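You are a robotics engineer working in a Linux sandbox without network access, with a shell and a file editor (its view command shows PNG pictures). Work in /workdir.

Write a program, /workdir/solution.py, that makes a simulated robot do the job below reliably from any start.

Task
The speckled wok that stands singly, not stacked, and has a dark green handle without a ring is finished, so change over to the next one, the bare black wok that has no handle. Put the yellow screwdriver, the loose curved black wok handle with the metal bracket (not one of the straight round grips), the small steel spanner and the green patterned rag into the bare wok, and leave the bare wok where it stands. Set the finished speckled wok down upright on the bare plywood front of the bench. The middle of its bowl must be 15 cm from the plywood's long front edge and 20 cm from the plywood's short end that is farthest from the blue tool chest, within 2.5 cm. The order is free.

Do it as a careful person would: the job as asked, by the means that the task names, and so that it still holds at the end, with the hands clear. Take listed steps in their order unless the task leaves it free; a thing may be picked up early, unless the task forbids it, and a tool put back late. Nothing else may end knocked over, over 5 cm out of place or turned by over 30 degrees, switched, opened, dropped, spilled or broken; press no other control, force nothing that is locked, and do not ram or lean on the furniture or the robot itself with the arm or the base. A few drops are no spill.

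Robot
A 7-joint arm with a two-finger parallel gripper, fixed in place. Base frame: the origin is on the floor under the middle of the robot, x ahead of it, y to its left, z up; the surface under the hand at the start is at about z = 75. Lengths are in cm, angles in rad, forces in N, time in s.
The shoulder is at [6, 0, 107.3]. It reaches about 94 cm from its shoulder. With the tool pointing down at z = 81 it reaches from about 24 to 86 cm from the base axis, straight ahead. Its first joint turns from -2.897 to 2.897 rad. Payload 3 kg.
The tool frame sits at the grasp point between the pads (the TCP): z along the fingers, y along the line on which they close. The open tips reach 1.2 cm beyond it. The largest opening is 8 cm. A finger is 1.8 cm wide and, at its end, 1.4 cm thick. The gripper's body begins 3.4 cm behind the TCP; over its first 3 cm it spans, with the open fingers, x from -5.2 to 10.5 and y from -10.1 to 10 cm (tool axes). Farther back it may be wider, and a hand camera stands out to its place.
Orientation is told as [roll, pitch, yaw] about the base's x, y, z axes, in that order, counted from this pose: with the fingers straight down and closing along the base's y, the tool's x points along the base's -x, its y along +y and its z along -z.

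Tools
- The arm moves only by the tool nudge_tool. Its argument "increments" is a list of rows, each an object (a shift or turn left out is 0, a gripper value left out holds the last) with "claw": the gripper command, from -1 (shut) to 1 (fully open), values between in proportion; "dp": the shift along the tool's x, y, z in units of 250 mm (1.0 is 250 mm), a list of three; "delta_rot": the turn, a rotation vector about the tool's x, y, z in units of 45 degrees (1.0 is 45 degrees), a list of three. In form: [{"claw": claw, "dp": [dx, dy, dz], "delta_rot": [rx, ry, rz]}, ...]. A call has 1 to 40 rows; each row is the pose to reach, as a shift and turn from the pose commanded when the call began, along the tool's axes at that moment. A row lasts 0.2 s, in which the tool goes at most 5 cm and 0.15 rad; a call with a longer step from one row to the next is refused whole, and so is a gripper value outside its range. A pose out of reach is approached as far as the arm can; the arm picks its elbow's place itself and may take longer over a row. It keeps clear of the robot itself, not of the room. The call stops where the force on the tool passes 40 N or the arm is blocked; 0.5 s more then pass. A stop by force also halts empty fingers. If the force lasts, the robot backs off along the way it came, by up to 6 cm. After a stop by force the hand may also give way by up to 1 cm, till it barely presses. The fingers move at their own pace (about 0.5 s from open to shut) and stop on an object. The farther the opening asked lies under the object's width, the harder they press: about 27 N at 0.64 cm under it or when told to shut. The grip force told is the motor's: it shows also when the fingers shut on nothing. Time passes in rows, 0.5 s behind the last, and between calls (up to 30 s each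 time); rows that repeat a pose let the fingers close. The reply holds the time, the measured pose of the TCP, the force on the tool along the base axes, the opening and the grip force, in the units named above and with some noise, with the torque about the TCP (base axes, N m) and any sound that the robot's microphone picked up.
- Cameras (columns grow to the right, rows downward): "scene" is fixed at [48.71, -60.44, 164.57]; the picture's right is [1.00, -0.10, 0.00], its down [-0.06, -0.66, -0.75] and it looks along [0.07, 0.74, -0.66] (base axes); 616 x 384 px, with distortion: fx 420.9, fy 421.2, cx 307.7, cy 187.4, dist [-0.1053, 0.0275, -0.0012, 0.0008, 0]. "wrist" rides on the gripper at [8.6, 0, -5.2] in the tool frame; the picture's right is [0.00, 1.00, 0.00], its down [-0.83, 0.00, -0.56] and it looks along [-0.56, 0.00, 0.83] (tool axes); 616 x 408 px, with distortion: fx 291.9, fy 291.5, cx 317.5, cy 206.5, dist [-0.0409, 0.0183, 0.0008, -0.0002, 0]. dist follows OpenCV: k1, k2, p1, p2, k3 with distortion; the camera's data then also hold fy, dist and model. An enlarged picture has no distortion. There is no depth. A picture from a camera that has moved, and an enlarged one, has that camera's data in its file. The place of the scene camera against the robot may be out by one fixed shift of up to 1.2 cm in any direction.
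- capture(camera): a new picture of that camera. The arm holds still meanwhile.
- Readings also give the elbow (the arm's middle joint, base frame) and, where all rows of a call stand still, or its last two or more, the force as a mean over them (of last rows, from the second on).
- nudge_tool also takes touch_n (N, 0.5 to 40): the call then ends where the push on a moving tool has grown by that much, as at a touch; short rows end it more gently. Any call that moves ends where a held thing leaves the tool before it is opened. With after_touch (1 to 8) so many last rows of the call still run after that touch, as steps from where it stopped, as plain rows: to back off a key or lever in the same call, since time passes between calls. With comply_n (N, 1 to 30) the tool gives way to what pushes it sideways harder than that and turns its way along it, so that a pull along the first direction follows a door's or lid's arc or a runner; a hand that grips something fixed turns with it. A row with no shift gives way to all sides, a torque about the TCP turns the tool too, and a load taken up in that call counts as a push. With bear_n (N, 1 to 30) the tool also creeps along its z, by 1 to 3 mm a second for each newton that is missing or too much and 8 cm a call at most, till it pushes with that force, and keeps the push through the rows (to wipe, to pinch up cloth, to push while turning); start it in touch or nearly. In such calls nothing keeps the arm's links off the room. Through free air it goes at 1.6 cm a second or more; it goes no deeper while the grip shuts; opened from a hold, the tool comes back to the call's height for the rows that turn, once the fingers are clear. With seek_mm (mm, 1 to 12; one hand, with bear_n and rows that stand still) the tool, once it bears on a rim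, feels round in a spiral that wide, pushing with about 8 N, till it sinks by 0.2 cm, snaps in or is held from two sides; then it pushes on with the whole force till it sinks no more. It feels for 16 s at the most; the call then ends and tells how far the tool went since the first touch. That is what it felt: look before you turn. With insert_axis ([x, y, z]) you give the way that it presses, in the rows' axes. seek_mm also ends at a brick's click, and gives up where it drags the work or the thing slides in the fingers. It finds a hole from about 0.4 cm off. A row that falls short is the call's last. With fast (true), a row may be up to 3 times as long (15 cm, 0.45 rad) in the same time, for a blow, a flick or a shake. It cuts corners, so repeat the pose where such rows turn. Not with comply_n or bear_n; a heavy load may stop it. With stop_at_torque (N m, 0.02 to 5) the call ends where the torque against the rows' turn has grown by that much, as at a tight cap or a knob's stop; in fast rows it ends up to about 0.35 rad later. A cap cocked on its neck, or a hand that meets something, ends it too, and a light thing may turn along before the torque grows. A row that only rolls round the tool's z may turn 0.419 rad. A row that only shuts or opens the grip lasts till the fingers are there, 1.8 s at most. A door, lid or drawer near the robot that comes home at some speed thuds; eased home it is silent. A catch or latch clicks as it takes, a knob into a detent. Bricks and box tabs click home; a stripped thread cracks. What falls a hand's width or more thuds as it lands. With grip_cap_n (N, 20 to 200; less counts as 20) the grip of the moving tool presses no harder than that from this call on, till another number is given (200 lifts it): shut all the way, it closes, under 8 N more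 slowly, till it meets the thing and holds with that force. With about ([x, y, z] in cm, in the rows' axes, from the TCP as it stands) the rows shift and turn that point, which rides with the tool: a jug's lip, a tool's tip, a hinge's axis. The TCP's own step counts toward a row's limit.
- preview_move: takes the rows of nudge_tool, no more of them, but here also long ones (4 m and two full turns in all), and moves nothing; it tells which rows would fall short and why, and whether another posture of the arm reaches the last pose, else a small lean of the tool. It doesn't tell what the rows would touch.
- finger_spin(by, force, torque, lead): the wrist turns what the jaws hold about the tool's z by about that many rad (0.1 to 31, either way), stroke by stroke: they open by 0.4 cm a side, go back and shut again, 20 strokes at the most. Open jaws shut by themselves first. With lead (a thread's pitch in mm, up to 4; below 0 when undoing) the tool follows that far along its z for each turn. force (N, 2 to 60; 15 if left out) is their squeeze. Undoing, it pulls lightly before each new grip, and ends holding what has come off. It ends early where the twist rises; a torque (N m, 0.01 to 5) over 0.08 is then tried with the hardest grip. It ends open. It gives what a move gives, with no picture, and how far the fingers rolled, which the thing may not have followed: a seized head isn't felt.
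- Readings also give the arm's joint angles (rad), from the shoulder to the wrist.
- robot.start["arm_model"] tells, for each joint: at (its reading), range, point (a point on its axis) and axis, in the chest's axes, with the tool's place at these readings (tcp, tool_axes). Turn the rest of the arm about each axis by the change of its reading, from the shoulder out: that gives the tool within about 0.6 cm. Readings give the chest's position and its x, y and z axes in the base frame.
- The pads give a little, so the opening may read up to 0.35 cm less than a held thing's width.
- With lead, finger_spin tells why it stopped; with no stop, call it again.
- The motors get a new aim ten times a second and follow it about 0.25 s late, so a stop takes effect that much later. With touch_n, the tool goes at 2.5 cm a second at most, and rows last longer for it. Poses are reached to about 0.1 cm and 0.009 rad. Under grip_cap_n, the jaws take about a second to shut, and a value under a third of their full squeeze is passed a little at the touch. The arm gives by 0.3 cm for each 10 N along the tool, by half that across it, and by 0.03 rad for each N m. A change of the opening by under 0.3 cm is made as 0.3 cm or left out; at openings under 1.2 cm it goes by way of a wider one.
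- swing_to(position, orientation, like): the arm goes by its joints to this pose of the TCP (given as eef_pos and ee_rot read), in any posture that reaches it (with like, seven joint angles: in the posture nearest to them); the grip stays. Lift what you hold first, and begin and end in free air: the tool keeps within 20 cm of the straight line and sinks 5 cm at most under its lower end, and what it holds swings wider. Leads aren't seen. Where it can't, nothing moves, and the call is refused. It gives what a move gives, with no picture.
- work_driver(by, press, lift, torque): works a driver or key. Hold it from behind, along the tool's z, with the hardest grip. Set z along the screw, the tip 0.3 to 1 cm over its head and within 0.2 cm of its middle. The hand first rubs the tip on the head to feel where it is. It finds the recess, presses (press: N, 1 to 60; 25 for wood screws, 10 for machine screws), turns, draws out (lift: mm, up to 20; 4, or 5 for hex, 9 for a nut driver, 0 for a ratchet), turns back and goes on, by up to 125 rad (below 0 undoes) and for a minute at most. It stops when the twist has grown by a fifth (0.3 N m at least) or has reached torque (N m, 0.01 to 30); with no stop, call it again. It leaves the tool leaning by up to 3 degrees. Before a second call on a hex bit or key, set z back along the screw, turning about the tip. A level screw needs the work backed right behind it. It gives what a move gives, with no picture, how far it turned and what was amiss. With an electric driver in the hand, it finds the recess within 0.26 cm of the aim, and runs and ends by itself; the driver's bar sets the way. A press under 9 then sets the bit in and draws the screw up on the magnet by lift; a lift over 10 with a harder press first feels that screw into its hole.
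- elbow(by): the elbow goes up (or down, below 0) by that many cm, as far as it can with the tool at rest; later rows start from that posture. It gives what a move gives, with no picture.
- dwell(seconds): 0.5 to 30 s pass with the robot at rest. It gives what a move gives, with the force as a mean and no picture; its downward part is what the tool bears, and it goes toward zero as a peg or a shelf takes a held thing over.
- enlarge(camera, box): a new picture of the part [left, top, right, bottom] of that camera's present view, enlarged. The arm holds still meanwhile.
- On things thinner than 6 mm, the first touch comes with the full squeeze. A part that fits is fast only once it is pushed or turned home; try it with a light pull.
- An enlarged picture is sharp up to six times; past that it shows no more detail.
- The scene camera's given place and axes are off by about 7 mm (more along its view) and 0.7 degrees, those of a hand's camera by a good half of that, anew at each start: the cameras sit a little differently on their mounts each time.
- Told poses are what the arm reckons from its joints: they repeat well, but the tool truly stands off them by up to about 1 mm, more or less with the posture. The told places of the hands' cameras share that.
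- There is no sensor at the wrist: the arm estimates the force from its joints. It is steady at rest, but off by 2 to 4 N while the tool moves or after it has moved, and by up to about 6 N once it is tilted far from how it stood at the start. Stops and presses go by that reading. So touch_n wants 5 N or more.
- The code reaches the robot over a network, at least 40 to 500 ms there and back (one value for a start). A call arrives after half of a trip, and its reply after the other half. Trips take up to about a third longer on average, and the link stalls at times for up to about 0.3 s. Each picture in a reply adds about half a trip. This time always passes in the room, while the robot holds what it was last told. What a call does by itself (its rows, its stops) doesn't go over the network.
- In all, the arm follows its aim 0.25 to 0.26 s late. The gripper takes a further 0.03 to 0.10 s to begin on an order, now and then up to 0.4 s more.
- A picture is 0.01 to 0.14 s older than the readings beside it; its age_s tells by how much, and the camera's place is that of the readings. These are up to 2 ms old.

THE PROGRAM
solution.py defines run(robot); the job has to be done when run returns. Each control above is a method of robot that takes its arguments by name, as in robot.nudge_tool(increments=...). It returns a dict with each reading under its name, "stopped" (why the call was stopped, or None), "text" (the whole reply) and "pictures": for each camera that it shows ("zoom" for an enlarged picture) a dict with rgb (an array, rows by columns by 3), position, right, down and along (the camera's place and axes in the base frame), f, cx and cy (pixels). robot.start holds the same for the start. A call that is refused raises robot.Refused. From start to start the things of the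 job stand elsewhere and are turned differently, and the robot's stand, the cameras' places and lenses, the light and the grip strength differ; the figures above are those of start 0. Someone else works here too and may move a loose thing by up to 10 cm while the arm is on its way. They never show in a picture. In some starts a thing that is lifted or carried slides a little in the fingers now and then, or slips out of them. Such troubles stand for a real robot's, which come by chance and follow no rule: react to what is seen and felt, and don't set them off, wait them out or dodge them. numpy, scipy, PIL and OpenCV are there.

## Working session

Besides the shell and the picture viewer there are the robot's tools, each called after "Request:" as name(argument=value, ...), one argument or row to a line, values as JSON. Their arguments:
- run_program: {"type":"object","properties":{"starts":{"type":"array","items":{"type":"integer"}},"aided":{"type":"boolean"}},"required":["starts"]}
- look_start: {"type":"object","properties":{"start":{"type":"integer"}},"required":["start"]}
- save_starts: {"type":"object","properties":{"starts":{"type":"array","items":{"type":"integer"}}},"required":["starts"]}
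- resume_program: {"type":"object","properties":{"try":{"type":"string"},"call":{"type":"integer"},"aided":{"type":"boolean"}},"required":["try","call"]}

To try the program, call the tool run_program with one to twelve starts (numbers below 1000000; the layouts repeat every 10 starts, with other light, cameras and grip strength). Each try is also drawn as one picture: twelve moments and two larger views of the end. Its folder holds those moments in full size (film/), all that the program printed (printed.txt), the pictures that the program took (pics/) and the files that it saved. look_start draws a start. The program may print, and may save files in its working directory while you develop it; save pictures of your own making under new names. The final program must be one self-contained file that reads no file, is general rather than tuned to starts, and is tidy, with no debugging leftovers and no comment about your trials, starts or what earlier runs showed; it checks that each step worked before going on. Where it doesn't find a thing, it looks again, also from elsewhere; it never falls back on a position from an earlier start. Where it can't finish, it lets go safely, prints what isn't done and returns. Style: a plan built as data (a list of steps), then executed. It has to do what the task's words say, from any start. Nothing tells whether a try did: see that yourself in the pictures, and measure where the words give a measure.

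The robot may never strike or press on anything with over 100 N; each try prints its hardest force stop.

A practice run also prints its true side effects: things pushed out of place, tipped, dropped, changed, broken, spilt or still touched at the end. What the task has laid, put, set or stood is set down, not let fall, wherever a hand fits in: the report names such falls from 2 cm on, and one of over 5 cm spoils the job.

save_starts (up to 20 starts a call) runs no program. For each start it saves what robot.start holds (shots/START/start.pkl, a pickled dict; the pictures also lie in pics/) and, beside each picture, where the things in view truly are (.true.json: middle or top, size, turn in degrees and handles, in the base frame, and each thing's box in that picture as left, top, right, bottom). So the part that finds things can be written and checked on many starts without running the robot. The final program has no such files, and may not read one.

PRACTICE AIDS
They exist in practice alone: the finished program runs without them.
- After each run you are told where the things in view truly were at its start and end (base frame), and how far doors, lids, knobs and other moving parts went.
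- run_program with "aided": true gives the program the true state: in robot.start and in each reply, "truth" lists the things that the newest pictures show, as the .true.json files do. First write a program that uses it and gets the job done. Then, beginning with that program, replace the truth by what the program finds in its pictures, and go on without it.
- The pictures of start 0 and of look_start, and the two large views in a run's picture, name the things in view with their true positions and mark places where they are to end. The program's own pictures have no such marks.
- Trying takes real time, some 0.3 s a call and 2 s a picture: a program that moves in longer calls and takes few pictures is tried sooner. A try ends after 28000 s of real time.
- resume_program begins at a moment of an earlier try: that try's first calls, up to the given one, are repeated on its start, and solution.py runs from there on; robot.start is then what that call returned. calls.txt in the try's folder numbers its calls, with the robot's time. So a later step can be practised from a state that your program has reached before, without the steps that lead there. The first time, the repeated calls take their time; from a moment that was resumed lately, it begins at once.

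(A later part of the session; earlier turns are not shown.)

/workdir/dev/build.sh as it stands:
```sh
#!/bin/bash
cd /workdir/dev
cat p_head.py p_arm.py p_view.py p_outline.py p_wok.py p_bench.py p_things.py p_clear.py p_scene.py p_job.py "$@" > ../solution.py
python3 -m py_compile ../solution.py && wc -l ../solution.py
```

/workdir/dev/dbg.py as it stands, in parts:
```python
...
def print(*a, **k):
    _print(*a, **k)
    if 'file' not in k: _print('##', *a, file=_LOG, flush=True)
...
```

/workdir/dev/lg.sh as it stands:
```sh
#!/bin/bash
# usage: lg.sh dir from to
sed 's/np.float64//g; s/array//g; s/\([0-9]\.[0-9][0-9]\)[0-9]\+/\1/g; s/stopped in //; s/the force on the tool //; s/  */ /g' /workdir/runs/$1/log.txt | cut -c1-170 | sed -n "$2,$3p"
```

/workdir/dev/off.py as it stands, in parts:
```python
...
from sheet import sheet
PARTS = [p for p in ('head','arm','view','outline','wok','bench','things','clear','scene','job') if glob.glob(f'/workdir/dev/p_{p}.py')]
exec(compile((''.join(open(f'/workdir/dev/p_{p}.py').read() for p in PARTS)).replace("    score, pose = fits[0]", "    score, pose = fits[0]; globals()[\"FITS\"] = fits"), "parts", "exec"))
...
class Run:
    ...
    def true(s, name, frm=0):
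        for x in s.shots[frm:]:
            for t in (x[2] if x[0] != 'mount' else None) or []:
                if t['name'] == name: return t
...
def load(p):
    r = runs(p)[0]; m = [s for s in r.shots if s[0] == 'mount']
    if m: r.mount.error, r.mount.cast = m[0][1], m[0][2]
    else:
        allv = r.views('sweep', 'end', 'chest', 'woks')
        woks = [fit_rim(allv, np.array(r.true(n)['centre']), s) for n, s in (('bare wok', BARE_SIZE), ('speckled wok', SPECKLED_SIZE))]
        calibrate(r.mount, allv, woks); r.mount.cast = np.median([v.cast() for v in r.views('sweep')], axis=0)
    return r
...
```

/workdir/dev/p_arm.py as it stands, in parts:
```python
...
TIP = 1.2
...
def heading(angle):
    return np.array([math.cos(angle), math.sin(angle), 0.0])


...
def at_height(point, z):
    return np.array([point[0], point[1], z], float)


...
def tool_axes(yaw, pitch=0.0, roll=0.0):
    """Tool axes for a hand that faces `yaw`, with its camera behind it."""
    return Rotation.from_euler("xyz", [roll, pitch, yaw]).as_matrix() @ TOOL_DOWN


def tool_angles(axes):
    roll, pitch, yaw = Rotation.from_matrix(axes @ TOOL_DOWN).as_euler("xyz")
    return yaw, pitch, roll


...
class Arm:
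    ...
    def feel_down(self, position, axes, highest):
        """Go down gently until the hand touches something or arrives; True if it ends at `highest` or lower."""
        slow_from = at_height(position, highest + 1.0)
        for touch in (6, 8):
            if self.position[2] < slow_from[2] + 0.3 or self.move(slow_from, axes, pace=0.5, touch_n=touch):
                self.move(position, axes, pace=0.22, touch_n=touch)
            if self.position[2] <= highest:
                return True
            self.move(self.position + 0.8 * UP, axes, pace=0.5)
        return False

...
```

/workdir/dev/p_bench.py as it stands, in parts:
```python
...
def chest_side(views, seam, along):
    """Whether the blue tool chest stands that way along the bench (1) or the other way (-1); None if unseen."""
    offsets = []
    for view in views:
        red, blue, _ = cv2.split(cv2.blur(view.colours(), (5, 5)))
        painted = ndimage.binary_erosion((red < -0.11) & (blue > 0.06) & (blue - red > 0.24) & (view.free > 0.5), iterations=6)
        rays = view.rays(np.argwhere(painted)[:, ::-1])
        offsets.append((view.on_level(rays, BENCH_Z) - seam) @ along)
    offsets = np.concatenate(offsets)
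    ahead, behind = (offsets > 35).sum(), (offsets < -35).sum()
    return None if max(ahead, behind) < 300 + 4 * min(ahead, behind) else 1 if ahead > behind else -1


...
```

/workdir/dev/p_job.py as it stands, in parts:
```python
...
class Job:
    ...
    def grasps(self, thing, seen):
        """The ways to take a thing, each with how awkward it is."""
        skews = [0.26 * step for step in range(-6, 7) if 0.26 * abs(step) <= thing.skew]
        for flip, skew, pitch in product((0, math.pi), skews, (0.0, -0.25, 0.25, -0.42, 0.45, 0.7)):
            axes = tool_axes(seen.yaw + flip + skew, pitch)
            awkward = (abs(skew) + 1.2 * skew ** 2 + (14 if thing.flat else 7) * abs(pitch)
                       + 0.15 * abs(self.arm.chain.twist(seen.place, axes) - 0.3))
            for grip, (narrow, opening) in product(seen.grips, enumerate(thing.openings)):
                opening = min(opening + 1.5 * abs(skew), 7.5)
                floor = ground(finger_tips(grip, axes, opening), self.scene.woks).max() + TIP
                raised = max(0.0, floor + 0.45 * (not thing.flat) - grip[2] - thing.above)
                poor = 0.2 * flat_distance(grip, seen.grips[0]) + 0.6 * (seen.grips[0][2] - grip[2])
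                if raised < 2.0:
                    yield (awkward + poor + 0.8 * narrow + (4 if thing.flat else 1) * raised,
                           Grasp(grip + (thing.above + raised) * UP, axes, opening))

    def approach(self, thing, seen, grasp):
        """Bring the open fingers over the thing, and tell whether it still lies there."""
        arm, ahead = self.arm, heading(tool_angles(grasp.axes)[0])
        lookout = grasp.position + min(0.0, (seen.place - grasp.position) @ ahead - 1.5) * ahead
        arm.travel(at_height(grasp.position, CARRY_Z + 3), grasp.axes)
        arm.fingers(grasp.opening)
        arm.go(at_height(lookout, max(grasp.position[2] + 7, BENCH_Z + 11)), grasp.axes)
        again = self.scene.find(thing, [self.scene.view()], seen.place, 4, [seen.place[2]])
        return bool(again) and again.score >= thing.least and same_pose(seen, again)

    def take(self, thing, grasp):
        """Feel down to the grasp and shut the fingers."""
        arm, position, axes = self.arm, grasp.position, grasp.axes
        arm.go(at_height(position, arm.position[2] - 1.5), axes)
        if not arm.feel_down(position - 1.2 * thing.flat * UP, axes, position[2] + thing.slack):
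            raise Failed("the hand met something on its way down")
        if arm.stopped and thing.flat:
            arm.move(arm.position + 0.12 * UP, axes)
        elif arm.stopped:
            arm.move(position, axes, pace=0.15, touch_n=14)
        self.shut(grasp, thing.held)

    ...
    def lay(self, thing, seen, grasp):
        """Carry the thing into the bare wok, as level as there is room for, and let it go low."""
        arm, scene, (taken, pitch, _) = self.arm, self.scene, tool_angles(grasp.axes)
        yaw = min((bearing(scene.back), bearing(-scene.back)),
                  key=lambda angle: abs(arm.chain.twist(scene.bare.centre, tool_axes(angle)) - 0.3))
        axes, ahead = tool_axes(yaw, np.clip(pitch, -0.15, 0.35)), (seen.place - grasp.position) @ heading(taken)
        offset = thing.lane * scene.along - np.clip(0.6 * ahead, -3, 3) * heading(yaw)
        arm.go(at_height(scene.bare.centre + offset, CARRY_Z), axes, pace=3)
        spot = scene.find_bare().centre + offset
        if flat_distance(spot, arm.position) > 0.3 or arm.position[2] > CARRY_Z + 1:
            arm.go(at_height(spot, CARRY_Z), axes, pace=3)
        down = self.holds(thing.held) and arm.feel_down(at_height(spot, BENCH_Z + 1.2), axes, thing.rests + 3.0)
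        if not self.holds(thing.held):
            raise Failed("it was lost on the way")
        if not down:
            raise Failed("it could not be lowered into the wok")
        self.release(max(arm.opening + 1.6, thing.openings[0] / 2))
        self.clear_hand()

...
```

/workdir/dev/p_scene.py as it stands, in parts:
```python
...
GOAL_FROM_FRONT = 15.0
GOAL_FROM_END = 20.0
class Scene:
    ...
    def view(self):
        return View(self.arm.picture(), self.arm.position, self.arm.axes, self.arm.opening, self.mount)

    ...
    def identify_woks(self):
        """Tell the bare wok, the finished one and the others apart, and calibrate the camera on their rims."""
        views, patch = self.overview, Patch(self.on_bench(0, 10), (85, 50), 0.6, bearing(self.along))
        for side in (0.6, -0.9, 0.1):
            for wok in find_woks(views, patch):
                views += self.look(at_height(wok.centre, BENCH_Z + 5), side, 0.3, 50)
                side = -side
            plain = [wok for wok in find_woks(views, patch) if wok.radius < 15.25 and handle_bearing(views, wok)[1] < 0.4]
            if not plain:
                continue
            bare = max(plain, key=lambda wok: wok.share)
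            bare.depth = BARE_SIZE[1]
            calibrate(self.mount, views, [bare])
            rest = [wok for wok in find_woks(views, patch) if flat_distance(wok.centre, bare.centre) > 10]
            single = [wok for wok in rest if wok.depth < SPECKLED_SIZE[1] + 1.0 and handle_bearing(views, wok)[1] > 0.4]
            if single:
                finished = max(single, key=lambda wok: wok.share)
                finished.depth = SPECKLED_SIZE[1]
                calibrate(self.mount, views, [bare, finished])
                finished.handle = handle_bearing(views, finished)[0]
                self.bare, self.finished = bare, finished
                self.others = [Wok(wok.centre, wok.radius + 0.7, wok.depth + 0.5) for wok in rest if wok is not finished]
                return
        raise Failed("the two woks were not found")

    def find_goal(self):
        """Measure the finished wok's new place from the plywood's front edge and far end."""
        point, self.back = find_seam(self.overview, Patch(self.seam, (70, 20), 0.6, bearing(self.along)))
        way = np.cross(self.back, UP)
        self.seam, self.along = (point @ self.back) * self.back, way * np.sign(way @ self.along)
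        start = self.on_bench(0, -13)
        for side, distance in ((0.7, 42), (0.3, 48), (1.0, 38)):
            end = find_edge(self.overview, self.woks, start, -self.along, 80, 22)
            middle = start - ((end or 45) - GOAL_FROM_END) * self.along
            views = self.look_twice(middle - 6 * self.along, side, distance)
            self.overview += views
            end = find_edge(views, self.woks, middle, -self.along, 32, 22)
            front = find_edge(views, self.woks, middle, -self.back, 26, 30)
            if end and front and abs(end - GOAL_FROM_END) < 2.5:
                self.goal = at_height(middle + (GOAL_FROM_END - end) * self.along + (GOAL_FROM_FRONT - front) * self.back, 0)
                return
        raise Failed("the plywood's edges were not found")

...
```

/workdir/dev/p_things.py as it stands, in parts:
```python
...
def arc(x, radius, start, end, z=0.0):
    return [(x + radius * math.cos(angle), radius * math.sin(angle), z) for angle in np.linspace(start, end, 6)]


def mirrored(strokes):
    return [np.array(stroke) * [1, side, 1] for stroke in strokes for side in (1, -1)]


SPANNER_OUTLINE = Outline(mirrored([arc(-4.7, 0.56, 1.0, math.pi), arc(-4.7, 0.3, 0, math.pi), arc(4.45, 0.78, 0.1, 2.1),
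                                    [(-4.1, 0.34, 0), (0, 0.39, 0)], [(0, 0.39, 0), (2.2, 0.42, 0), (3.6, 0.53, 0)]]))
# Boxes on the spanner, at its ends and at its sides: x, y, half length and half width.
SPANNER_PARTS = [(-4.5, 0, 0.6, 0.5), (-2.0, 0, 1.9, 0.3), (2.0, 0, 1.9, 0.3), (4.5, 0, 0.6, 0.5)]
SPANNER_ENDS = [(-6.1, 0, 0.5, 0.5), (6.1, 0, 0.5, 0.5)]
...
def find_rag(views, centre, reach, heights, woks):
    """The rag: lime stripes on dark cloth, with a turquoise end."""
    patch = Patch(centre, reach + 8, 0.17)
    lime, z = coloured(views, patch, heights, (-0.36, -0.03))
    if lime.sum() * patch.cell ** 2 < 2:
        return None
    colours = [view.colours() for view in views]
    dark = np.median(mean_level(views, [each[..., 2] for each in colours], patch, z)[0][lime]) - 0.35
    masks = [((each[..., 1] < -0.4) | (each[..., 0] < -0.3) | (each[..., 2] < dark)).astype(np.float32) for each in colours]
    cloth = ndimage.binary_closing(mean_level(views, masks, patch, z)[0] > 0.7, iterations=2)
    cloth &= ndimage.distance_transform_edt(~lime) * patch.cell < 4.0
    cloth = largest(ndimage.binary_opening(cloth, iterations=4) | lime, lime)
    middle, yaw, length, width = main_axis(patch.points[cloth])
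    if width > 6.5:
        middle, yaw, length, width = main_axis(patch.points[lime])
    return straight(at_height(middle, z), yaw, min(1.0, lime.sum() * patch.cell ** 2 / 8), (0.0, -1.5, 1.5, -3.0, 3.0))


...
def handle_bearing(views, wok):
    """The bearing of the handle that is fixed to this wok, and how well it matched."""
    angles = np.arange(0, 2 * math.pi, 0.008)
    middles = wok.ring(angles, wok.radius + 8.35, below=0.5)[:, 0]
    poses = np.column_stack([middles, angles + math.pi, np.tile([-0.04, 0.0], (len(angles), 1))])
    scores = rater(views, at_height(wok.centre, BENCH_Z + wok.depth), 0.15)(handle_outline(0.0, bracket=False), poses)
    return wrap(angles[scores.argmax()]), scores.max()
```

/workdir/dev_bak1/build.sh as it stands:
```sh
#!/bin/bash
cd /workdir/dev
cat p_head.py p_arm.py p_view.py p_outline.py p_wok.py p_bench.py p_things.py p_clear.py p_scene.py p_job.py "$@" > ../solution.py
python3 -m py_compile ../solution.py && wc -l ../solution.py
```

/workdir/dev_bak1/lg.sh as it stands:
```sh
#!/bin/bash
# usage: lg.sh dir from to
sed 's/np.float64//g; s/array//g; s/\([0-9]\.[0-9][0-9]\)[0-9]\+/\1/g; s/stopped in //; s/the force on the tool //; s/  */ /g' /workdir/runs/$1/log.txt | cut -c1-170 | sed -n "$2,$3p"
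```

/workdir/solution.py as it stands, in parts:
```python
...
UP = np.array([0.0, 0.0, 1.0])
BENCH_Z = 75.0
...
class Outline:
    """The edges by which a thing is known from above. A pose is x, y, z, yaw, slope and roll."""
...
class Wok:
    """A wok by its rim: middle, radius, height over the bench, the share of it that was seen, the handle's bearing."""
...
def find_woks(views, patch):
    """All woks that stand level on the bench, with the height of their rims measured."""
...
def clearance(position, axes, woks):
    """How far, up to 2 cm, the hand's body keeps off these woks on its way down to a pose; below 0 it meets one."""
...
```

```bash
cd /workdir; for r in 016_start9 016_start14 016_start16 016_start17 018_start21 018_start22 018_start23; do echo == $r; dev/lg.sh $r 1 99999 | grep -B2 -A1 -E "passed|40 N|blocked" | cut -c1-150 | head -14; done; python3 - <<'E'
import json,glob
zs=set()
for f in sorted(glob.glob('/workdir/shots/*/pics/*scene*.true.json')):
    d=json.load(open(f)); d=d if isinstance(d,list) else d.get('things',d)
    for t in d:
        if 'ply' in t['name'] or t['name']=='spanner': zs.add((t['name'],(t.get('top') or t.get('centre'))[2]))
print(zs)
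E
```

```text
== 016_start9
== 016_start14
== 016_start16
== 016_start17
== 018_start21
 t 53.3 [23. 32.1 84.49] [ 0.21 -0.01 0. ] F [-1.0, 0.7, 0.9] o 5.8 0.1 
 t 57.5 [23.04 32.1 77.69] [0.21 0. 0. ] F [-0.4, -0.2, 0.4] o 5.8 0.1 
 t 60.0 [22.98 32.06 76.28] [0.21 0. 0. ] row 10: passed its limit at 40 N (the F [0.4, -0.5, -0.5] o 5.8 0.0 
 t 60.9 [22.97 32.09 76.37] [0.21 0. 0. ] F [-0.3, -1.0, -0.1] o 5.8 0.1 
== 018_start22
== 018_start23
 t 60.7 [47.2 4.29 84.48] [0.52 0. 0. ] F [-1.2, 0.3, 1.3] o 4.6 0.1 
 t 65.0 [47.18 4.21 77.67] [0.52 0. 0. ] F [0.7, 1.6, 1.3] o 4.6 0.0 
 t 67.7 [47.14 4.18 76.29] [0.52 0. 0. ] row 10: passed its limit at 40 N (the F [-0.3, 0.9, 0.5] o 4.6 0.0 
 t 68.5 [47.16 4.19 76.44] [0.52 0. 0. ] F [1.0, 0.0, 0.2] o 4.6 0.0 
{('plywood bench front', 75.0), ('spanner', 75.2)}
```

```bash
cd /workdir; dev/lg.sh 018_start21 1 99999 | sed -n '/grasp \[36.93/,/done: put the screw/p' | grep -v find_again | cut -c1-150 | head -40
```

```text
 grasp [36.93 48.82 76.65] along -3.5 skew 2.36 pitch 0.7 gap 0.31 open 6.2 crowd [0. 0.]
 t 212.8 [36.97 48.88 92.97] [-1.48 0.7 0. ] F [-0.7, -1.2, 1.8] o 7.99 0.0 
 t 214.0 [36.94 48.84 92.99] [-1.49 0.7 0. ] F [-2.2, -0.3, 1.6] o 6.19 0.0 
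 t 215.2 [36.51 52.74 86. ] [-1.48 0.7 0. ] F [1.2, -0.8, 2.6] o 6.19 0.0 
shot 39 run execute put_in approach
 find screwdriver [33.75 51.34 76.2 ] yaw 2.49 score 1.00 0.0s
 t 216.2 [36.99 48.84 84.55] [-1.48 0.71 -0. ] F [-1.3, -1.8, 0.5] o 6.19 0.0 
 t 219.8 [36.91 48.78 78.9 ] [-1.49 0.7 0. ] F [-2.2, -2.0, 2.6] o 6.19 0.1 
 t 223.2 [36.88 48.91 76.69] [-1.49 0.7 -0.01] F [-1.9, 0.2, 3.3] o 6.19 0.0 
 t 224.9 [36.89 48.9 76.71] [-1.49 0.7 -0. ] F [-1.3, -0.3, 3.8] o 2.05 44.1 
 t 227.3 [36.93 48.81 89.96] [-1.5 0.7 -0. ] F [0.0, -2.3, 1.2] o 2.05 43.9 
 t 233.2 [43.7 31.53 90.02] [2.22 0.48 0. ] F [-0.7, 0.8, -0.5] o 2.05 44.3 
 t 237.2 [47.35 21.79 90. ] [0.8 0.35 0. ] F [-0.5, 0.4, -0.3] o 2.05 43.4 
shot 40 put_in _lay2 lay find_bare
 MOVED screwdriver [34.1, 51.3, 76.1] [45.4, 19.8, 87.7] 108.0
 MOVED speckled wok [45.2, 66.1, 79.4] [49.8, 70.2, 79.6] -15.0
 t 241.3 [47.38 21.81 83.74] [0.79 0.35 0. ] row 17: changed by as much as was ask F [-1.3, -1.2, -1.3] o 2.05 44.7 
 t 242.5 [47.41 21.81 84.57] [0.78 0.35 0. ] F [0.0, -0.9, -1.6] o 2.05 43.7 
 t 244.2 [47.4 21.85 83.42] [ 0.79 0.36 -0. ] row 6: changed by as much as was aske F [-2.1, -0.2, -0.2] o 2.05 43.9 
 t 245.4 [47.39 21.8 84.26] [ 0.79 0.35 -0. ] F [-0.5, -0.5, -1.8] o 2.05 43.9 
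## screwdriver: it could not be lowered into the wok
 t 252.1 [47.41 21.87 77.57] [ 0.78 0.35 -0.01] row 31: changed by as much as was ask F [-0.1, 0.9, 2.3] o 2.05 44.1 
 t 253.5 [47.41 21.77 77.59] [ 0.79 0.34 -0.01] F [-0.5, 0.4, 0.4] o 6.17 0.1 
 t 254.8 [48.08 22.56 80.35] [ 0.79 0.34 -0.01] F [0.2, -0.5, -0.3] o 6.17 0.0 
 t 256.2 [50.7 25.15 90.74] [ 0.79 0.34 -0.01] F [-0.6, 0.1, -1.8] o 6.17 0.1 
 t 257.4 [50.64 25.15 98.02] [ 0.79 0.34 -0.01] F [-0.4, -0.2, -1.1] o 6.17 0.0 
 t 258.5 [50.65 25.14 98.01] [ 0.79 0.34 -0.01] F [-0.4, -0.3, -1.1] o 7.97 0.1 
 t 262.1 [ 47.35 20.13 100.4 ] [ 1.59 0.14 -0. ] F [-0.4, -0.1, 0.8] o 7.97 0.0 
shot 41 locate sight look_twice look
 MOVED bare wok [44.9, 22.2, 79.1] [44.1, 20.9, 79.1] -48.0
 t 265.7 [ 46.01 22.8 100.39] [-0.61 0.15 0. ] F [-1.9, -0.8, 0.4] o 7.97 0.0 
shot 42 locate sight look_twice look
 find screwdriver [45.19 19.7 77. ] yaw -2.36 score 1.00 0.3s
 grasp [46.96 21.46 76.89] along -2.5 skew 3.14 pitch 0.0 gap 0.5 open 5.0 crowd [0. 0.]
 t 269.0 [47. 21.47 93.02] [ 0.78 -0. 0. ] F [-0.7, -0.3, 0.1] o 7.97 0.0 
 t 270.2 [46.97 21.46 93.04] [ 0.78 -0. 0. ] F [-0.8, -0.7, -0.5] o 4.97 0.0 
 t 271.3 [44.09 18.62 85.95] [0.79 0. 0. ] F [-1.0, -0.5, -0.3] o 4.97 0.2 
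shot 43 run execute put_in approach
 find screwdriver [45.43 19.92 77. ] yaw -2.35 score 1.00 0.0s
 t 272.4 [47.02 21.5 84.48] [0.79 0. 0. ] F [0.3, -0.5, 0.4] o 4.97 0.0 
```

```bash
cd /workdir; cp -r dev dev_bak2; python3 - <<'E'
import re
def sub(f, a, b):
    p='/workdir/dev/'+f; s=open(p).read(); assert s.count(a)==1, (f,a,s.count(a)); open(p,'w').write(s.replace(a,b))
sub('p_job.py', "(0.0, -0.25, 0.25, -0.42, 0.45, 0.7)", "(0.0, -0.25, 0.25, -0.42, 0.42)")
sub('p_job.py', """        arm, ahead = self.arm, heading(tool_angles(grasp.axes)[0])
        lookout = grasp.position + min(0.0, (seen.place - grasp.position) @ ahead - 1.5) * ahead
""", """        arm, (yaw, pitch, _) = self.arm, tool_angles(grasp.axes)
        lookout = grasp.position + min(0.0, (seen.place - grasp.position) @ heading(yaw) - 1.5) * heading(yaw)
""")
sub('p_job.py', "max(grasp.position[2] + 7, BENCH_Z + 11))", "max(grasp.position[2] + 7, BENCH_Z + 11 + 6 * abs(pitch)))")
sub('p_job.py', """        if not arm.feel_down(position - 1.2 * thing.flat * UP, axes, position[2] + thing.slack):
""", """        lowest = max(position[2] - 1.2 * thing.flat, BENCH_Z + TIP - 0.5)
        if not arm.feel_down(at_height(position, lowest), axes, position[2] + thing.slack):
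""")
sub('p_job.py', """        axes, ahead = tool_axes(yaw, np.clip(pitch, -0.15, 0.35)), (seen.place - grasp.position) @ heading(taken)
        offset = thing.lane * scene.along - np.clip(0.6 * ahead, -3, 3) * heading(yaw)
""", """        ahead = (seen.place - grasp.position) @ heading(taken)
        offset = thing.lane * scene.along - np.clip(0.6 * ahead, -3, 3) * heading(yaw)
        for share in (1.0, 0.6, 0.3, 0.0):
            axes = tool_axes(yaw, share * pitch)
            if clearance(at_height(scene.bare.centre + offset, thing.rests + 0.8), axes, [scene.bare]) > 0.9:
                break
""")
sub('p_arm.py', "pace=0.22, touch_n=touch", "pace=0.18, touch_n=touch")
E
dev/build.sh; awk 'length>120{print FILENAME": "FNR": "length}' dev/p_*.py; python3 -m pyflakes solution.py 2>&1 | head; python3 -m pycodestyle --max-line-length=120 solution.py 2>&1 | head
```

```text
1465 ../solution.py
dev/p_bench.py: 46: 127
dev/p_scene.py: 85: 122
dev/p_scene.py: 99: 121
dev/p_scene.py: 117: 125
dev/p_things.py: 77: 121
dev/p_things.py: 134: 124
python3.13: No module named pyflakes
python3.13: No module named pycodestyle
```

```bash
cd /workdir; python3 - <<'E'
def sub(f, a, b):
    p='/workdir/dev/'+f; s=open(p).read(); assert s.count(a)==1, (f,a,s.count(a)); open(p,'w').write(s.replace(a,b))
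sub('p_bench.py', """        painted = ndimage.binary_erosion((red < -0.11) & (blue > 0.06) & (blue - red > 0.24) & (view.free > 0.5), iterations=6)
        rays = view.rays(np.argwhere(painted)[:, ::-1])
""", """        painted = (red < -0.11) & (blue > 0.06) & (blue - red > 0.24) & (view.free > 0.5)
        rays = view.rays(np.argwhere(ndimage.binary_erosion(painted, iterations=6))[:, ::-1])
""")
sub('p_scene.py', """            plain = [wok for wok in find_woks(views, patch) if wok.radius < 15.25 and handle_bearing(views, wok)[1] < 0.4]
""", """            plain = [wok for wok in find_woks(views, patch)
                     if wok.radius < 15.25 and handle_bearing(views, wok)[1] < 0.4]
""")
sub('p_scene.py', """                self.others = [Wok(wok.centre, wok.radius + 0.7, wok.depth + 0.5) for wok in rest if wok is not finished]
""", """                self.others = [Wok(wok.centre, wok.radius + 0.7, wok.depth + 0.5)
                               for wok in rest if wok is not finished]
""")
sub('p_scene.py', """                self.goal = at_height(middle + (GOAL_FROM_END - end) * self.along + (GOAL_FROM_FRONT - front) * self.back, 0)
""", """                corner = middle - end * self.along - front * self.back
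                self.goal = at_height(corner + GOAL_FROM_END * self.along + GOAL_FROM_FRONT * self.back, 0.0)
""")
sub('p_things.py', """SPANNER_OUTLINE = Outline(mirrored([arc(-4.7, 0.56, 1.0, math.pi), arc(-4.7, 0.3, 0, math.pi), arc(4.45, 0.78, 0.1, 2.1),
                                    [(-4.1, 0.34, 0), (0, 0.39, 0)], [(0, 0.39, 0), (2.2, 0.42, 0), (3.6, 0.53, 0)]]))
""", """SPANNER_OUTLINE = Outline(mirrored([
    arc(-4.7, 0.56, 1.0, math.pi), arc(-4.7, 0.3, 0, math.pi), arc(4.45, 0.78, 0.1, 2.1),
    [(-4.1, 0.34, 0), (0, 0.39, 0)], [(0, 0.39, 0), (2.2, 0.42, 0), (3.6, 0.53, 0)]]))
""")
sub('p_things.py', """    masks = [((each[..., 1] < -0.4) | (each[..., 0] < -0.3) | (each[..., 2] < dark)).astype(np.float32) for each in colours]
""", """    masks = [((each[..., 1] < -0.4) | (each[..., 0] < -0.3) | (each[..., 2] < dark)).astype(np.float32)
             for each in colours]
""")
E
dev/build.sh; awk 'length>120{print FILENAME": "FNR": "length}' dev/p_*.py
cat > dev/unused.py <<'E'
import ast,collections
src=open('/workdir/solution.py').read(); t=ast.parse(src)
use=collections.Counter(n.id for n in ast.walk(t) if isinstance(n,ast.Name) and isinstance(n.ctx,ast.Load))
use+=collections.Counter(n.attr for n in ast.walk(t) if isinstance(n,ast.Attribute) and isinstance(n.ctx,ast.Load))
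for n in ast.walk(t):
    names=[]
    if isinstance(n,(ast.FunctionDef,ast.ClassDef)): names=[n.name]
    elif isinstance(n,ast.Name) and isinstance(n.ctx,ast.Store): names=[n.id]
    elif isinstance(n,ast.Attribute) and isinstance(n.ctx,ast.Store): names=[n.attr]
    elif isinstance(n,(ast.Import,ast.ImportFrom)): names=[a.asname or a.name for a in n.names]
    for x in names:
        if not use[x] and x not in('_','run','__init__'): print('unused',x,n.lineno)
E
python3 dev/unused.py; dev/build.sh dbg.py
```

```text
1470 ../solution.py
unused force 127
1522 ../solution.py
```

```bash
cd /workdir; sed -i '/self.force = np.array(reply\["ft_force"\], float)/d' dev/p_arm.py; dev/build.sh dbg.py
```

```text
1521 ../solution.py
```

Request:
run_program(
  starts=[100,101,102,103,104,105,106,107,108,109],
  aided=false,
)

```text
start 100: the program ran to its end; ended at 347 s after 158 calls; force stops 1, the hardest at 40 N; side effects: none; picture: runs/019_start100/film.png
truly, at the start (base frame, cm): screwdriver middle [47.0, 65.0, 77.3], turned 51.0 degrees; bare wok middle [48.4, 18.7, 79.1], turned -45.0 degrees; wok handle middle [69.4, 44.7, 80.2], turned -133.0 degrees; spanner middle [24.5, 25.9, 75.2], turned -24.0 degrees; speckled wok middle [48.7, 62.6, 79.4], turned -29.0 degrees; plywood bench front top [47.0, 18.0, 75.0], turned -45.0 degrees; patterned rag middle [56.8, 46.6, 75.2], its own corners [[53.0, 40.8, 75.5], [50.9, 43.8, 75.3], [60.3, 52.0, 75.3], [62.5, 49.0, 75.5]], 41% lying open; wok handle middle [27.8, 74.4, 81.1], turned -29.0 degrees
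truly, at the end (base frame, cm): screwdriver middle [51.1, 18.5, 77.1], turned -44.0 degrees; bare wok middle [48.4, 18.7, 79.1], turned -45.0 degrees; wok handle middle [46.9, 21.4, 77.8], turned -133.0 degrees; spanner middle [47.8, 19.6, 75.5], turned 45.0 degrees; speckled wok middle [19.6, 47.2, 79.4], turned -27.0 degrees; plywood bench front top [47.0, 18.0, 75.0], turned -45.0 degrees; patterned rag middle [50.3, 17.4, 77.6], its own corners [[47.1, 11.4, 77.1], [45.0, 13.7, 78.0], [53.3, 23.0, 77.8], [55.5, 20.4, 77.6]], 32% lying open; screw middle [5.3, 52.5, 81.8], turned 63.0 degrees; wok handle middle [-1.9, 58.0, 81.1], turned -27.0 degrees
done: survey the bench
done: put the spanner into the bare wok
done: put the screwdriver into the bare wok
done: set the speckled wok on the plywood
done: put the loose handle into the bare wok
done: put the rag into the bare wok
done: check the speckled wok's place

start 101: the program ran to its end; ended at 345 s after 161 calls; force stops 0; side effects: none; picture: runs/019_start101/film.png
truly, at the start (base frame, cm): screwdriver middle [43.4, 68.5, 77.3], turned 51.0 degrees; bare wok middle [44.9, 22.3, 79.1], turned -45.0 degrees; wok handle middle [65.8, 48.2, 80.2], turned -133.0 degrees; spanner middle [23.1, 32.3, 75.2], turned 72.0 degrees; speckled wok middle [45.2, 66.1, 79.4], turned -29.0 degrees; plywood bench front top [43.5, 21.6, 75.0], turned -45.0 degrees; patterned rag middle [53.2, 50.1, 75.2], its own corners [[49.4, 44.4, 75.5], [47.4, 47.3, 75.3], [56.8, 55.5, 75.3], [58.9, 52.6, 75.5]], 41% lying open; eye bolt middle [59.1, 37.1, 79.1], turned -45.0 degrees; screw middle [31.2, 72.1, 81.8], turned 60.0 degrees; eye bolt middle [59.4, 39.8, 77.0], turned -45.0 degrees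; eye bolt middle [62.0, 35.4, 79.6], turned -45.0 degrees; screw middle [32.5, 73.3, 80.7], turned 61.0 degrees; thin round grip middle [65.0, 43.1, 79.1], turned -45.0 degrees; clear screw tub middle [62.9, 55.9, 78.0], turned -45.0 degrees; thick round grip middle [65.4, 45.9, 77.0], turned -45.0 degrees; eye bolt middle [64.5, 35.6, 77.0], turned -45.0 degrees
truly, at the end (base frame, cm): screwdriver middle [47.5, 22.2, 77.1], turned -44.0 degrees; bare wok middle [44.9, 22.3, 79.1], turned -45.0 degrees; wok handle middle [43.5, 25.1, 77.8], turned -134.0 degrees; spanner middle [44.9, 23.3, 75.5], turned 46.0 degrees; speckled wok middle [15.8, 50.7, 79.4], turned -27.0 degrees; plywood bench front top [43.5, 21.6, 75.0], turned -45.0 degrees; patterned rag middle [46.8, 21.1, 77.7], its own corners [[43.7, 15.2, 77.1], [41.5, 17.5, 77.9], [49.7, 26.8, 77.7], [52.0, 24.3, 77.8]], 34% lying open; screw middle [1.6, 56.1, 81.8], turned 63.0 degrees; wok handle middle [-5.6, 61.7, 81.1], turned -27.0 degrees
done: survey the bench
done: put the spanner into the bare wok
done: put the screwdriver into the bare wok
done: set the speckled wok on the plywood
done: put the loose handle into the bare wok
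done: put the rag into the bare wok
done: check the speckled wok's place

start 102: the program ran to its end; ended at 365 s after 164 calls; force stops 0; side effects: none; picture: runs/019_start102/film.png
truly, at the start (base frame, cm): screwdriver middle [68.5, -36.4, 77.3], turned -39.0 degrees; bare wok middle [22.3, -37.8, 79.1], turned -135.0 degrees; wok handle middle [48.2, -58.8, 80.2], turned 137.0 degrees; spanner middle [46.0, -15.9, 75.2], turned -57.0 degrees; speckled wok middle [66.1, -38.1, 79.4], turned -119.0 degrees; plywood bench front top [21.6, -36.4, 75.0], turned -135.0 degrees; patterned rag middle [50.1, -46.2, 75.2], its own corners [[44.4, -42.4, 75.5], [47.3, -40.3, 75.3], [55.5, -49.7, 75.3], [52.6, -51.9, 75.5]], 41% lying open; eye bolt middle [37.1, -52.0, 79.1], turned -135.0 degrees; eye bolt middle [35.4, -54.9, 79.6], turned -135.0 degrees; eye bolt middle [39.8, -52.3, 77.0], turned -135.0 degrees; eye bolt middle [32.0, -58.5, 77.0], turned -135.0 degrees; eye bolt middle [35.6, -57.4, 77.0], turned -135.0 degrees
truly, at the end (base frame, cm): screwdriver middle [22.5, -40.0, 77.0], turned -137.0 degrees; bare wok middle [22.3, -37.8, 79.1], turned -135.0 degrees; wok handle middle [24.5, -36.9, 77.7], turned 139.0 degrees; spanner middle [23.1, -37.3, 75.5], turned -45.0 degrees; speckled wok middle [51.0, -8.7, 79.4], turned -117.0 degrees; plywood bench front top [21.6, -36.4, 75.0], turned -135.0 degrees; patterned rag middle [21.0, -39.4, 77.5], its own corners [[15.1, -36.5, 76.2], [17.1, -34.4, 77.9], [26.5, -42.5, 78.1], [24.2, -44.5, 77.1]], 31% lying open; wok handle middle [61.8, 12.8, 81.1], turned -116.0 degrees
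done: survey the bench
done: put the spanner into the bare wok
done: put the screwdriver into the bare wok
done: set the speckled wok on the plywood
done: put the loose handle into the bare wok
done: put the rag into the bare wok
done: check the speckled wok's place

start 103: the program ran to its end; ended at 333 s after 162 calls; force stops 0; side effects: none; picture: runs/019_start103/film.png
truly, at the start (base frame, cm): screwdriver middle [74.2, 12.7, 77.3], turned 6.0 degrees; bare wok middle [42.5, -21.0, 79.1], turned -90.0 degrees; wok handle middle [75.6, -17.5, 80.2], turned -178.0 degrees; spanner middle [46.0, 3.9, 75.2], turned -165.0 degrees; speckled wok middle [73.7, 9.8, 79.4], turned -75.0 degrees; plywood bench front top [41.0, -20.5, 75.0], turned -90.0 degrees; patterned rag middle [68.1, -7.2, 75.2], its own corners [[61.3, -8.6, 75.5], [62.0, -5.0, 75.3], [74.4, -5.9, 75.3], [73.8, -9.5, 75.5]], 41% lying open; eye bolt middle [63.8, -23.8, 79.6], turned -90.0 degrees; eye bolt middle [63.0, -20.5, 79.1], turned -90.0 degrees; eye bolt middle [63.9, -28.8, 77.0], turned -90.0 degrees; eye bolt middle [65.7, -25.5, 77.0], turned -90.0 degrees; eye bolt middle [65.1, -18.9, 77.0], turned -90.0 degrees; thick round grip middle [72.3, -23.8, 79.6], turned -90.0 degrees; thin round grip middle [71.5, -20.5, 79.1], turned -90.0 degrees; eyeless round grip middle [72.0, -22.2, 77.0], turned -90.0 degrees; thick round grip middle [72.5, -28.8, 77.0], turned -90.0 degrees
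truly, at the end (base frame, cm): screwdriver middle [44.4, -23.0, 77.2], turned -89.0 degrees; bare wok middle [42.5, -21.0, 79.1], turned -90.0 degrees; wok handle middle [43.4, -18.0, 77.8], turned -174.0 degrees; spanner middle [42.1, -20.7, 75.5], turned -179.0 degrees; speckled wok middle [42.4, 19.5, 79.4], turned -71.0 degrees; plywood bench front top [41.0, -20.5, 75.0], turned -90.0 degrees; patterned rag middle [42.8, -23.4, 77.7], its own corners [[36.4, -25.2, 76.8], [36.6, -22.1, 78.0], [49.0, -21.6, 78.3], [48.7, -24.9, 77.3]], 32% lying open; screw middle [35.9, 33.3, 81.8], turned 19.0 degrees; wok handle middle [34.6, 42.3, 81.1], turned -71.0 degrees
done: survey the bench
done: put the spanner into the bare wok
done: put the screwdriver into the bare wok
done: set the speckled wok on the plywood
done: put the loose handle into the bare wok
done: put the rag into the bare wok
done: check the speckled wok's place

start 104: the program ran to its end; ended at 367 s after 161 calls; force stops 0; side effects: none; picture: runs/019_start104/film.png
truly, at the start (base frame, cm): screwdriver middle [79.2, 22.8, 77.3], turned 6.0 degrees; bare wok middle [47.5, -11.0, 79.1], turned -90.0 degrees; wok handle middle [80.6, -7.5, 80.2], turned -178.0 degrees; spanner middle [40.4, 24.8, 75.2], turned -28.0 degrees; speckled wok middle [78.7, 19.8, 79.4], turned -74.0 degrees; plywood bench front top [46.0, -10.5, 75.0], turned -90.0 degrees; patterned rag middle [73.1, 2.8, 75.2], its own corners [[66.3, 1.4, 75.5], [67.0, 5.0, 75.3], [79.4, 4.1, 75.3], [78.8, 0.5, 75.5]], 41% lying open; eye bolt middle [68.8, -13.8, 79.6], turned -90.0 degrees; eye bolt middle [68.0, -10.5, 79.1], turned -90.0 degrees; eye bolt middle [68.9, -18.8, 77.0], turned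 -90.0 degrees; eye bolt middle [70.7, -15.5, 77.0], turned -90.0 degrees; eye bolt middle [70.1, -8.8, 77.0], turned -90.0 degrees; thick round grip middle [77.3, -13.8, 79.6], turned -90.0 degrees
truly, at the end (base frame, cm): screwdriver middle [49.1, -13.4, 77.1], turned -87.0 degrees; bare wok middle [47.5, -11.0, 79.1], turned -90.0 degrees; wok handle middle [48.6, -8.7, 77.7], turned -178.0 degrees; spanner middle [47.6, -10.6, 75.5], turned 1.0 degrees; speckled wok middle [47.3, 29.6, 79.4], turned -71.0 degrees; plywood bench front top [46.0, -10.5, 75.0], turned -90.0 degrees; patterned rag middle [47.7, -12.6, 77.5], its own corners [[41.0, -14.0, 78.4], [41.5, -11.8, 76.5], [53.6, -10.7, 76.1], [53.4, -13.7, 78.5]], 29% lying open; wok handle middle [39.3, 52.3, 81.1], turned -70.0 degrees
done: survey the bench
done: put the spanner into the bare wok
done: put the screwdriver into the bare wok
done: set the speckled wok on the plywood
done: put the loose handle into the bare wok
done: put the rag into the bare wok
done: check the speckled wok's place

start 105: the program ran to its end; ended at 341 s after 159 calls; force stops 0; side effects: none; picture: runs/019_start105/film.png
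truly, at the start (base frame, cm): screwdriver middle [46.9, 65.0, 77.3], turned 51.0 degrees; bare wok middle [48.4, 18.8, 79.1], turned -45.0 degrees; wok handle middle [69.4, 44.7, 80.2], turned -133.0 degrees; spanner middle [24.9, 50.9, 75.2], turned -17.0 degrees; speckled wok middle [48.7, 62.6, 79.4], turned -29.0 degrees; plywood bench front top [47.0, 18.0, 75.0], turned -45.0 degrees; patterned rag middle [56.7, 46.6, 75.2], its own corners [[53.0, 40.9, 75.5], [50.9, 43.8, 75.3], [60.3, 52.0, 75.3], [62.5, 49.1, 75.5]], 41% lying open; wok handle middle [27.7, 74.4, 81.1], turned -29.0 degrees
truly, at the end (base frame, cm): screwdriver middle [51.5, 18.4, 77.2], turned -40.0 degrees; bare wok middle [48.4, 18.8, 79.1], turned -45.0 degrees; wok handle middle [47.2, 21.5, 77.8], turned -133.0 degrees; spanner middle [48.3, 19.3, 75.5], turned -134.0 degrees; speckled wok middle [19.2, 47.2, 79.4], turned -27.0 degrees; plywood bench front top [47.0, 18.0, 75.0], turned -45.0 degrees; patterned rag middle [49.8, 18.1, 77.5], its own corners [[46.4, 12.3, 78.4], [44.7, 14.6, 76.0], [52.9, 23.7, 76.4], [54.9, 21.5, 78.5]], 31% lying open; screw middle [4.9, 52.6, 81.8], turned 63.0 degrees; wok handle middle [-2.3, 58.1, 81.1], turned -27.0 degrees
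done: survey the bench
done: put the spanner into the bare wok
done: put the screwdriver into the bare wok
done: set the speckled wok on the plywood
done: put the loose handle into the bare wok
done: put the rag into the bare wok
done: check the speckled wok's place

start 106: the program ran to its end; ended at 347 s after 162 calls; force stops 0; side effects: none; picture: runs/019_start106/film.png
truly, at the start (base frame, cm): screwdriver middle [39.9, 72.1, 77.3], turned 51.0 degrees; bare wok middle [41.4, 25.8, 79.1], turned -45.0 degrees; wok handle middle [62.3, 51.7, 80.2], turned -133.0 degrees; spanner middle [28.6, 44.7, 75.2], turned 130.0 degrees; speckled wok middle [41.6, 69.7, 79.4], turned -29.0 degrees; plywood bench front top [40.0, 25.1, 75.0], turned -45.0 degrees; patterned rag middle [49.7, 53.6, 75.2], its own corners [[45.9, 47.9, 75.5], [43.8, 50.9, 75.3], [53.3, 59.1, 75.3], [55.4, 56.1, 75.5]], 41% lying open; eye bolt middle [55.5, 40.7, 79.1], turned -45.0 degrees; eye bolt middle [58.4, 38.9, 79.6], turned -45.0 degrees; eye bolt middle [55.9, 43.3, 77.0], turned -45.0 degrees; thin round grip middle [61.5, 46.7, 79.1], turned -45.0 degrees; eye bolt middle [62.0, 35.5, 77.0], turned -45.0 degrees; thick round grip middle [64.4, 44.9, 79.6], turned -45.0 degrees; eyeless round grip middle [63.0, 45.9, 77.0], turned -45.0 degrees; thick round grip middle [61.9, 49.4, 77.0], turned -45.0 degrees; steel tray middle [64.5, 45.0, 77.2], turned -45.0 degrees
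truly, at the end (base frame, cm): screwdriver middle [44.1, 25.4, 77.1], turned -43.0 degrees; bare wok middle [41.4, 25.8, 79.1], turned -45.0 degrees; wok handle middle [40.2, 28.4, 77.8], turned -133.0 degrees; spanner middle [41.1, 26.0, 75.5], turned -134.0 degrees; speckled wok middle [13.0, 54.9, 79.4], turned -25.0 degrees; plywood bench front top [40.0, 25.1, 75.0], turned -45.0 degrees; patterned rag middle [42.8, 25.0, 77.5], its own corners [[39.2, 19.3, 78.5], [37.6, 21.5, 76.4], [46.0, 30.5, 76.4], [47.9, 28.1, 78.7]], 30% lying open; wok handle middle [-8.7, 65.3, 81.1], turned -25.0 degrees
done: survey the bench
done: put the spanner into the bare wok
done: put the screwdriver into the bare wok
done: set the speckled wok on the plywood
done: put the loose handle into the bare wok
done: put the rag into the bare wok
done: check the speckled wok's place

start 107: the program ran to its end; ended at 368 s after 166 calls; force stops 0; side effects: none; picture: runs/019_start107/film.png
truly, at the start (base frame, cm): screwdriver middle [65.0, -39.9, 77.3], turned -39.0 degrees; bare wok middle [18.7, -41.4, 79.1], turned -135.0 degrees; wok handle middle [44.7, -62.3, 80.2], turned 137.0 degrees; spanner middle [44.8, -11.6, 75.2], turned 98.0 degrees; speckled wok middle [62.6, -41.6, 79.4], turned -119.0 degrees; plywood bench front top [18.0, -39.9, 75.0], turned -135.0 degrees; patterned rag middle [46.6, -49.7, 75.2], its own corners [[40.8, -45.9, 75.5], [43.8, -43.8, 75.3], [52.0, -53.2, 75.3], [49.0, -55.4, 75.5]], 41% lying open; wok handle middle [74.4, -20.7, 81.1], turned -119.0 degrees
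truly, at the end (base frame, cm): screwdriver middle [17.9, -44.0, 77.2], turned -139.0 degrees; bare wok middle [18.7, -41.4, 79.1], turned -135.0 degrees; wok handle middle [21.3, -40.0, 77.8], turned 135.0 degrees; spanner middle [19.2, -41.2, 75.5], turned 136.0 degrees; speckled wok middle [47.3, -12.2, 79.4], turned -117.0 degrees; plywood bench front top [18.0, -39.9, 75.0], turned -135.0 degrees; patterned rag middle [18.1, -42.1, 77.5], its own corners [[12.4, -38.5, 78.5], [14.6, -37.0, 76.3], [23.6, -45.1, 76.1], [21.3, -47.2, 78.2]], 29% lying open; wok handle middle [58.2, 9.2, 81.1], turned -117.0 degrees
done: survey the bench
done: put the spanner into the bare wok
done: put the screwdriver into the bare wok
done: set the speckled wok on the plywood
done: put the loose handle into the bare wok
done: put the rag into the bare wok
done: check the speckled wok's place

start 108: the program ran to its end; ended at 330 s after 160 calls; force stops 0; side effects: none; picture: runs/019_start108/film.png
truly, at the start (base frame, cm): screwdriver middle [43.4, 68.5, 77.3], turned 51.0 degrees; bare wok middle [44.9, 22.3, 79.1], turned -45.0 degrees; wok handle middle [65.8, 48.2, 80.2], turned -133.0 degrees; spanner middle [25.2, 38.0, 75.2], turned 68.0 degrees; speckled wok middle [45.2, 66.1, 79.4], turned -29.0 degrees; plywood bench front top [43.5, 21.6, 75.0], turned -45.0 degrees; patterned rag middle [53.2, 50.1, 75.2], its own corners [[49.4, 44.4, 75.5], [47.4, 47.3, 75.3], [56.8, 55.5, 75.3], [58.9, 52.6, 75.5]], 41% lying open
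truly, at the end (base frame, cm): screwdriver middle [48.0, 21.5, 77.2], turned -43.0 degrees; bare wok middle [44.9, 22.3, 79.1], turned -45.0 degrees; wok handle middle [44.1, 24.2, 77.6], turned -132.0 degrees; spanner middle [44.6, 22.6, 75.5], turned 46.0 degrees; speckled wok middle [16.0, 50.7, 79.4], turned -27.0 degrees; plywood bench front top [43.5, 21.6, 75.0], turned -45.0 degrees; patterned rag middle [46.1, 21.6, 77.4], its own corners [[42.9, 15.6, 78.5], [41.0, 17.9, 76.2], [49.2, 27.1, 75.9], [51.1, 24.8, 78.5]], 30% lying open; screw middle [1.7, 56.1, 81.8], turned 63.0 degrees; wok handle middle [-5.4, 61.7, 81.1], turned -27.0 degrees
done: survey the bench
done: put the spanner into the bare wok
done: put the screwdriver into the bare wok
done: set the speckled wok on the plywood
done: put the loose handle into the bare wok
done: put the rag into the bare wok
done: check the speckled wok's place

start 109: the program ran to its end; ended at 347 s after 162 calls; force stops 0; side effects: none; picture: runs/019_start109/film.png
truly, at the start (base frame, cm): screwdriver middle [46.9, 65.0, 77.3], turned 51.0 degrees; bare wok middle [48.4, 18.8, 79.1], turned -45.0 degrees; wok handle middle [69.4, 44.7, 80.2], turned -133.0 degrees; spanner middle [19.9, 33.2, 75.2], turned -159.0 degrees; speckled wok middle [48.7, 62.6, 79.4], turned -29.0 degrees; plywood bench front top [47.0, 18.0, 75.0], turned -45.0 degrees; patterned rag middle [56.7, 46.6, 75.2], its own corners [[53.0, 40.9, 75.5], [50.9, 43.8, 75.3], [60.3, 52.0, 75.3], [62.5, 49.1, 75.5]], 41% lying open
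truly, at the end (base frame, cm): screwdriver middle [50.8, 18.7, 77.1], turned -45.0 degrees; bare wok middle [48.4, 18.8, 79.1], turned -45.0 degrees; wok handle middle [46.9, 21.4, 77.8], turned -135.0 degrees; spanner middle [48.0, 19.7, 75.5], turned -134.0 degrees; speckled wok middle [19.6, 47.5, 79.4], turned -26.0 degrees; plywood bench front top [47.0, 18.0, 75.0], turned -45.0 degrees; patterned rag middle [49.4, 18.2, 77.5], its own corners [[45.4, 12.6, 78.3], [44.0, 15.0, 76.2], [52.9, 23.5, 76.5], [54.6, 21.0, 78.6]], 31% lying open; wok handle middle [-2.0, 58.0, 81.1], turned -26.0 degrees
done: survey the bench
done: put the spanner into the bare wok
done: put the screwdriver into the bare wok
done: set the speckled wok on the plywood
done: put the loose handle into the bare wok
done: put the rag into the bare wok
done: check the speckled wok's place
```

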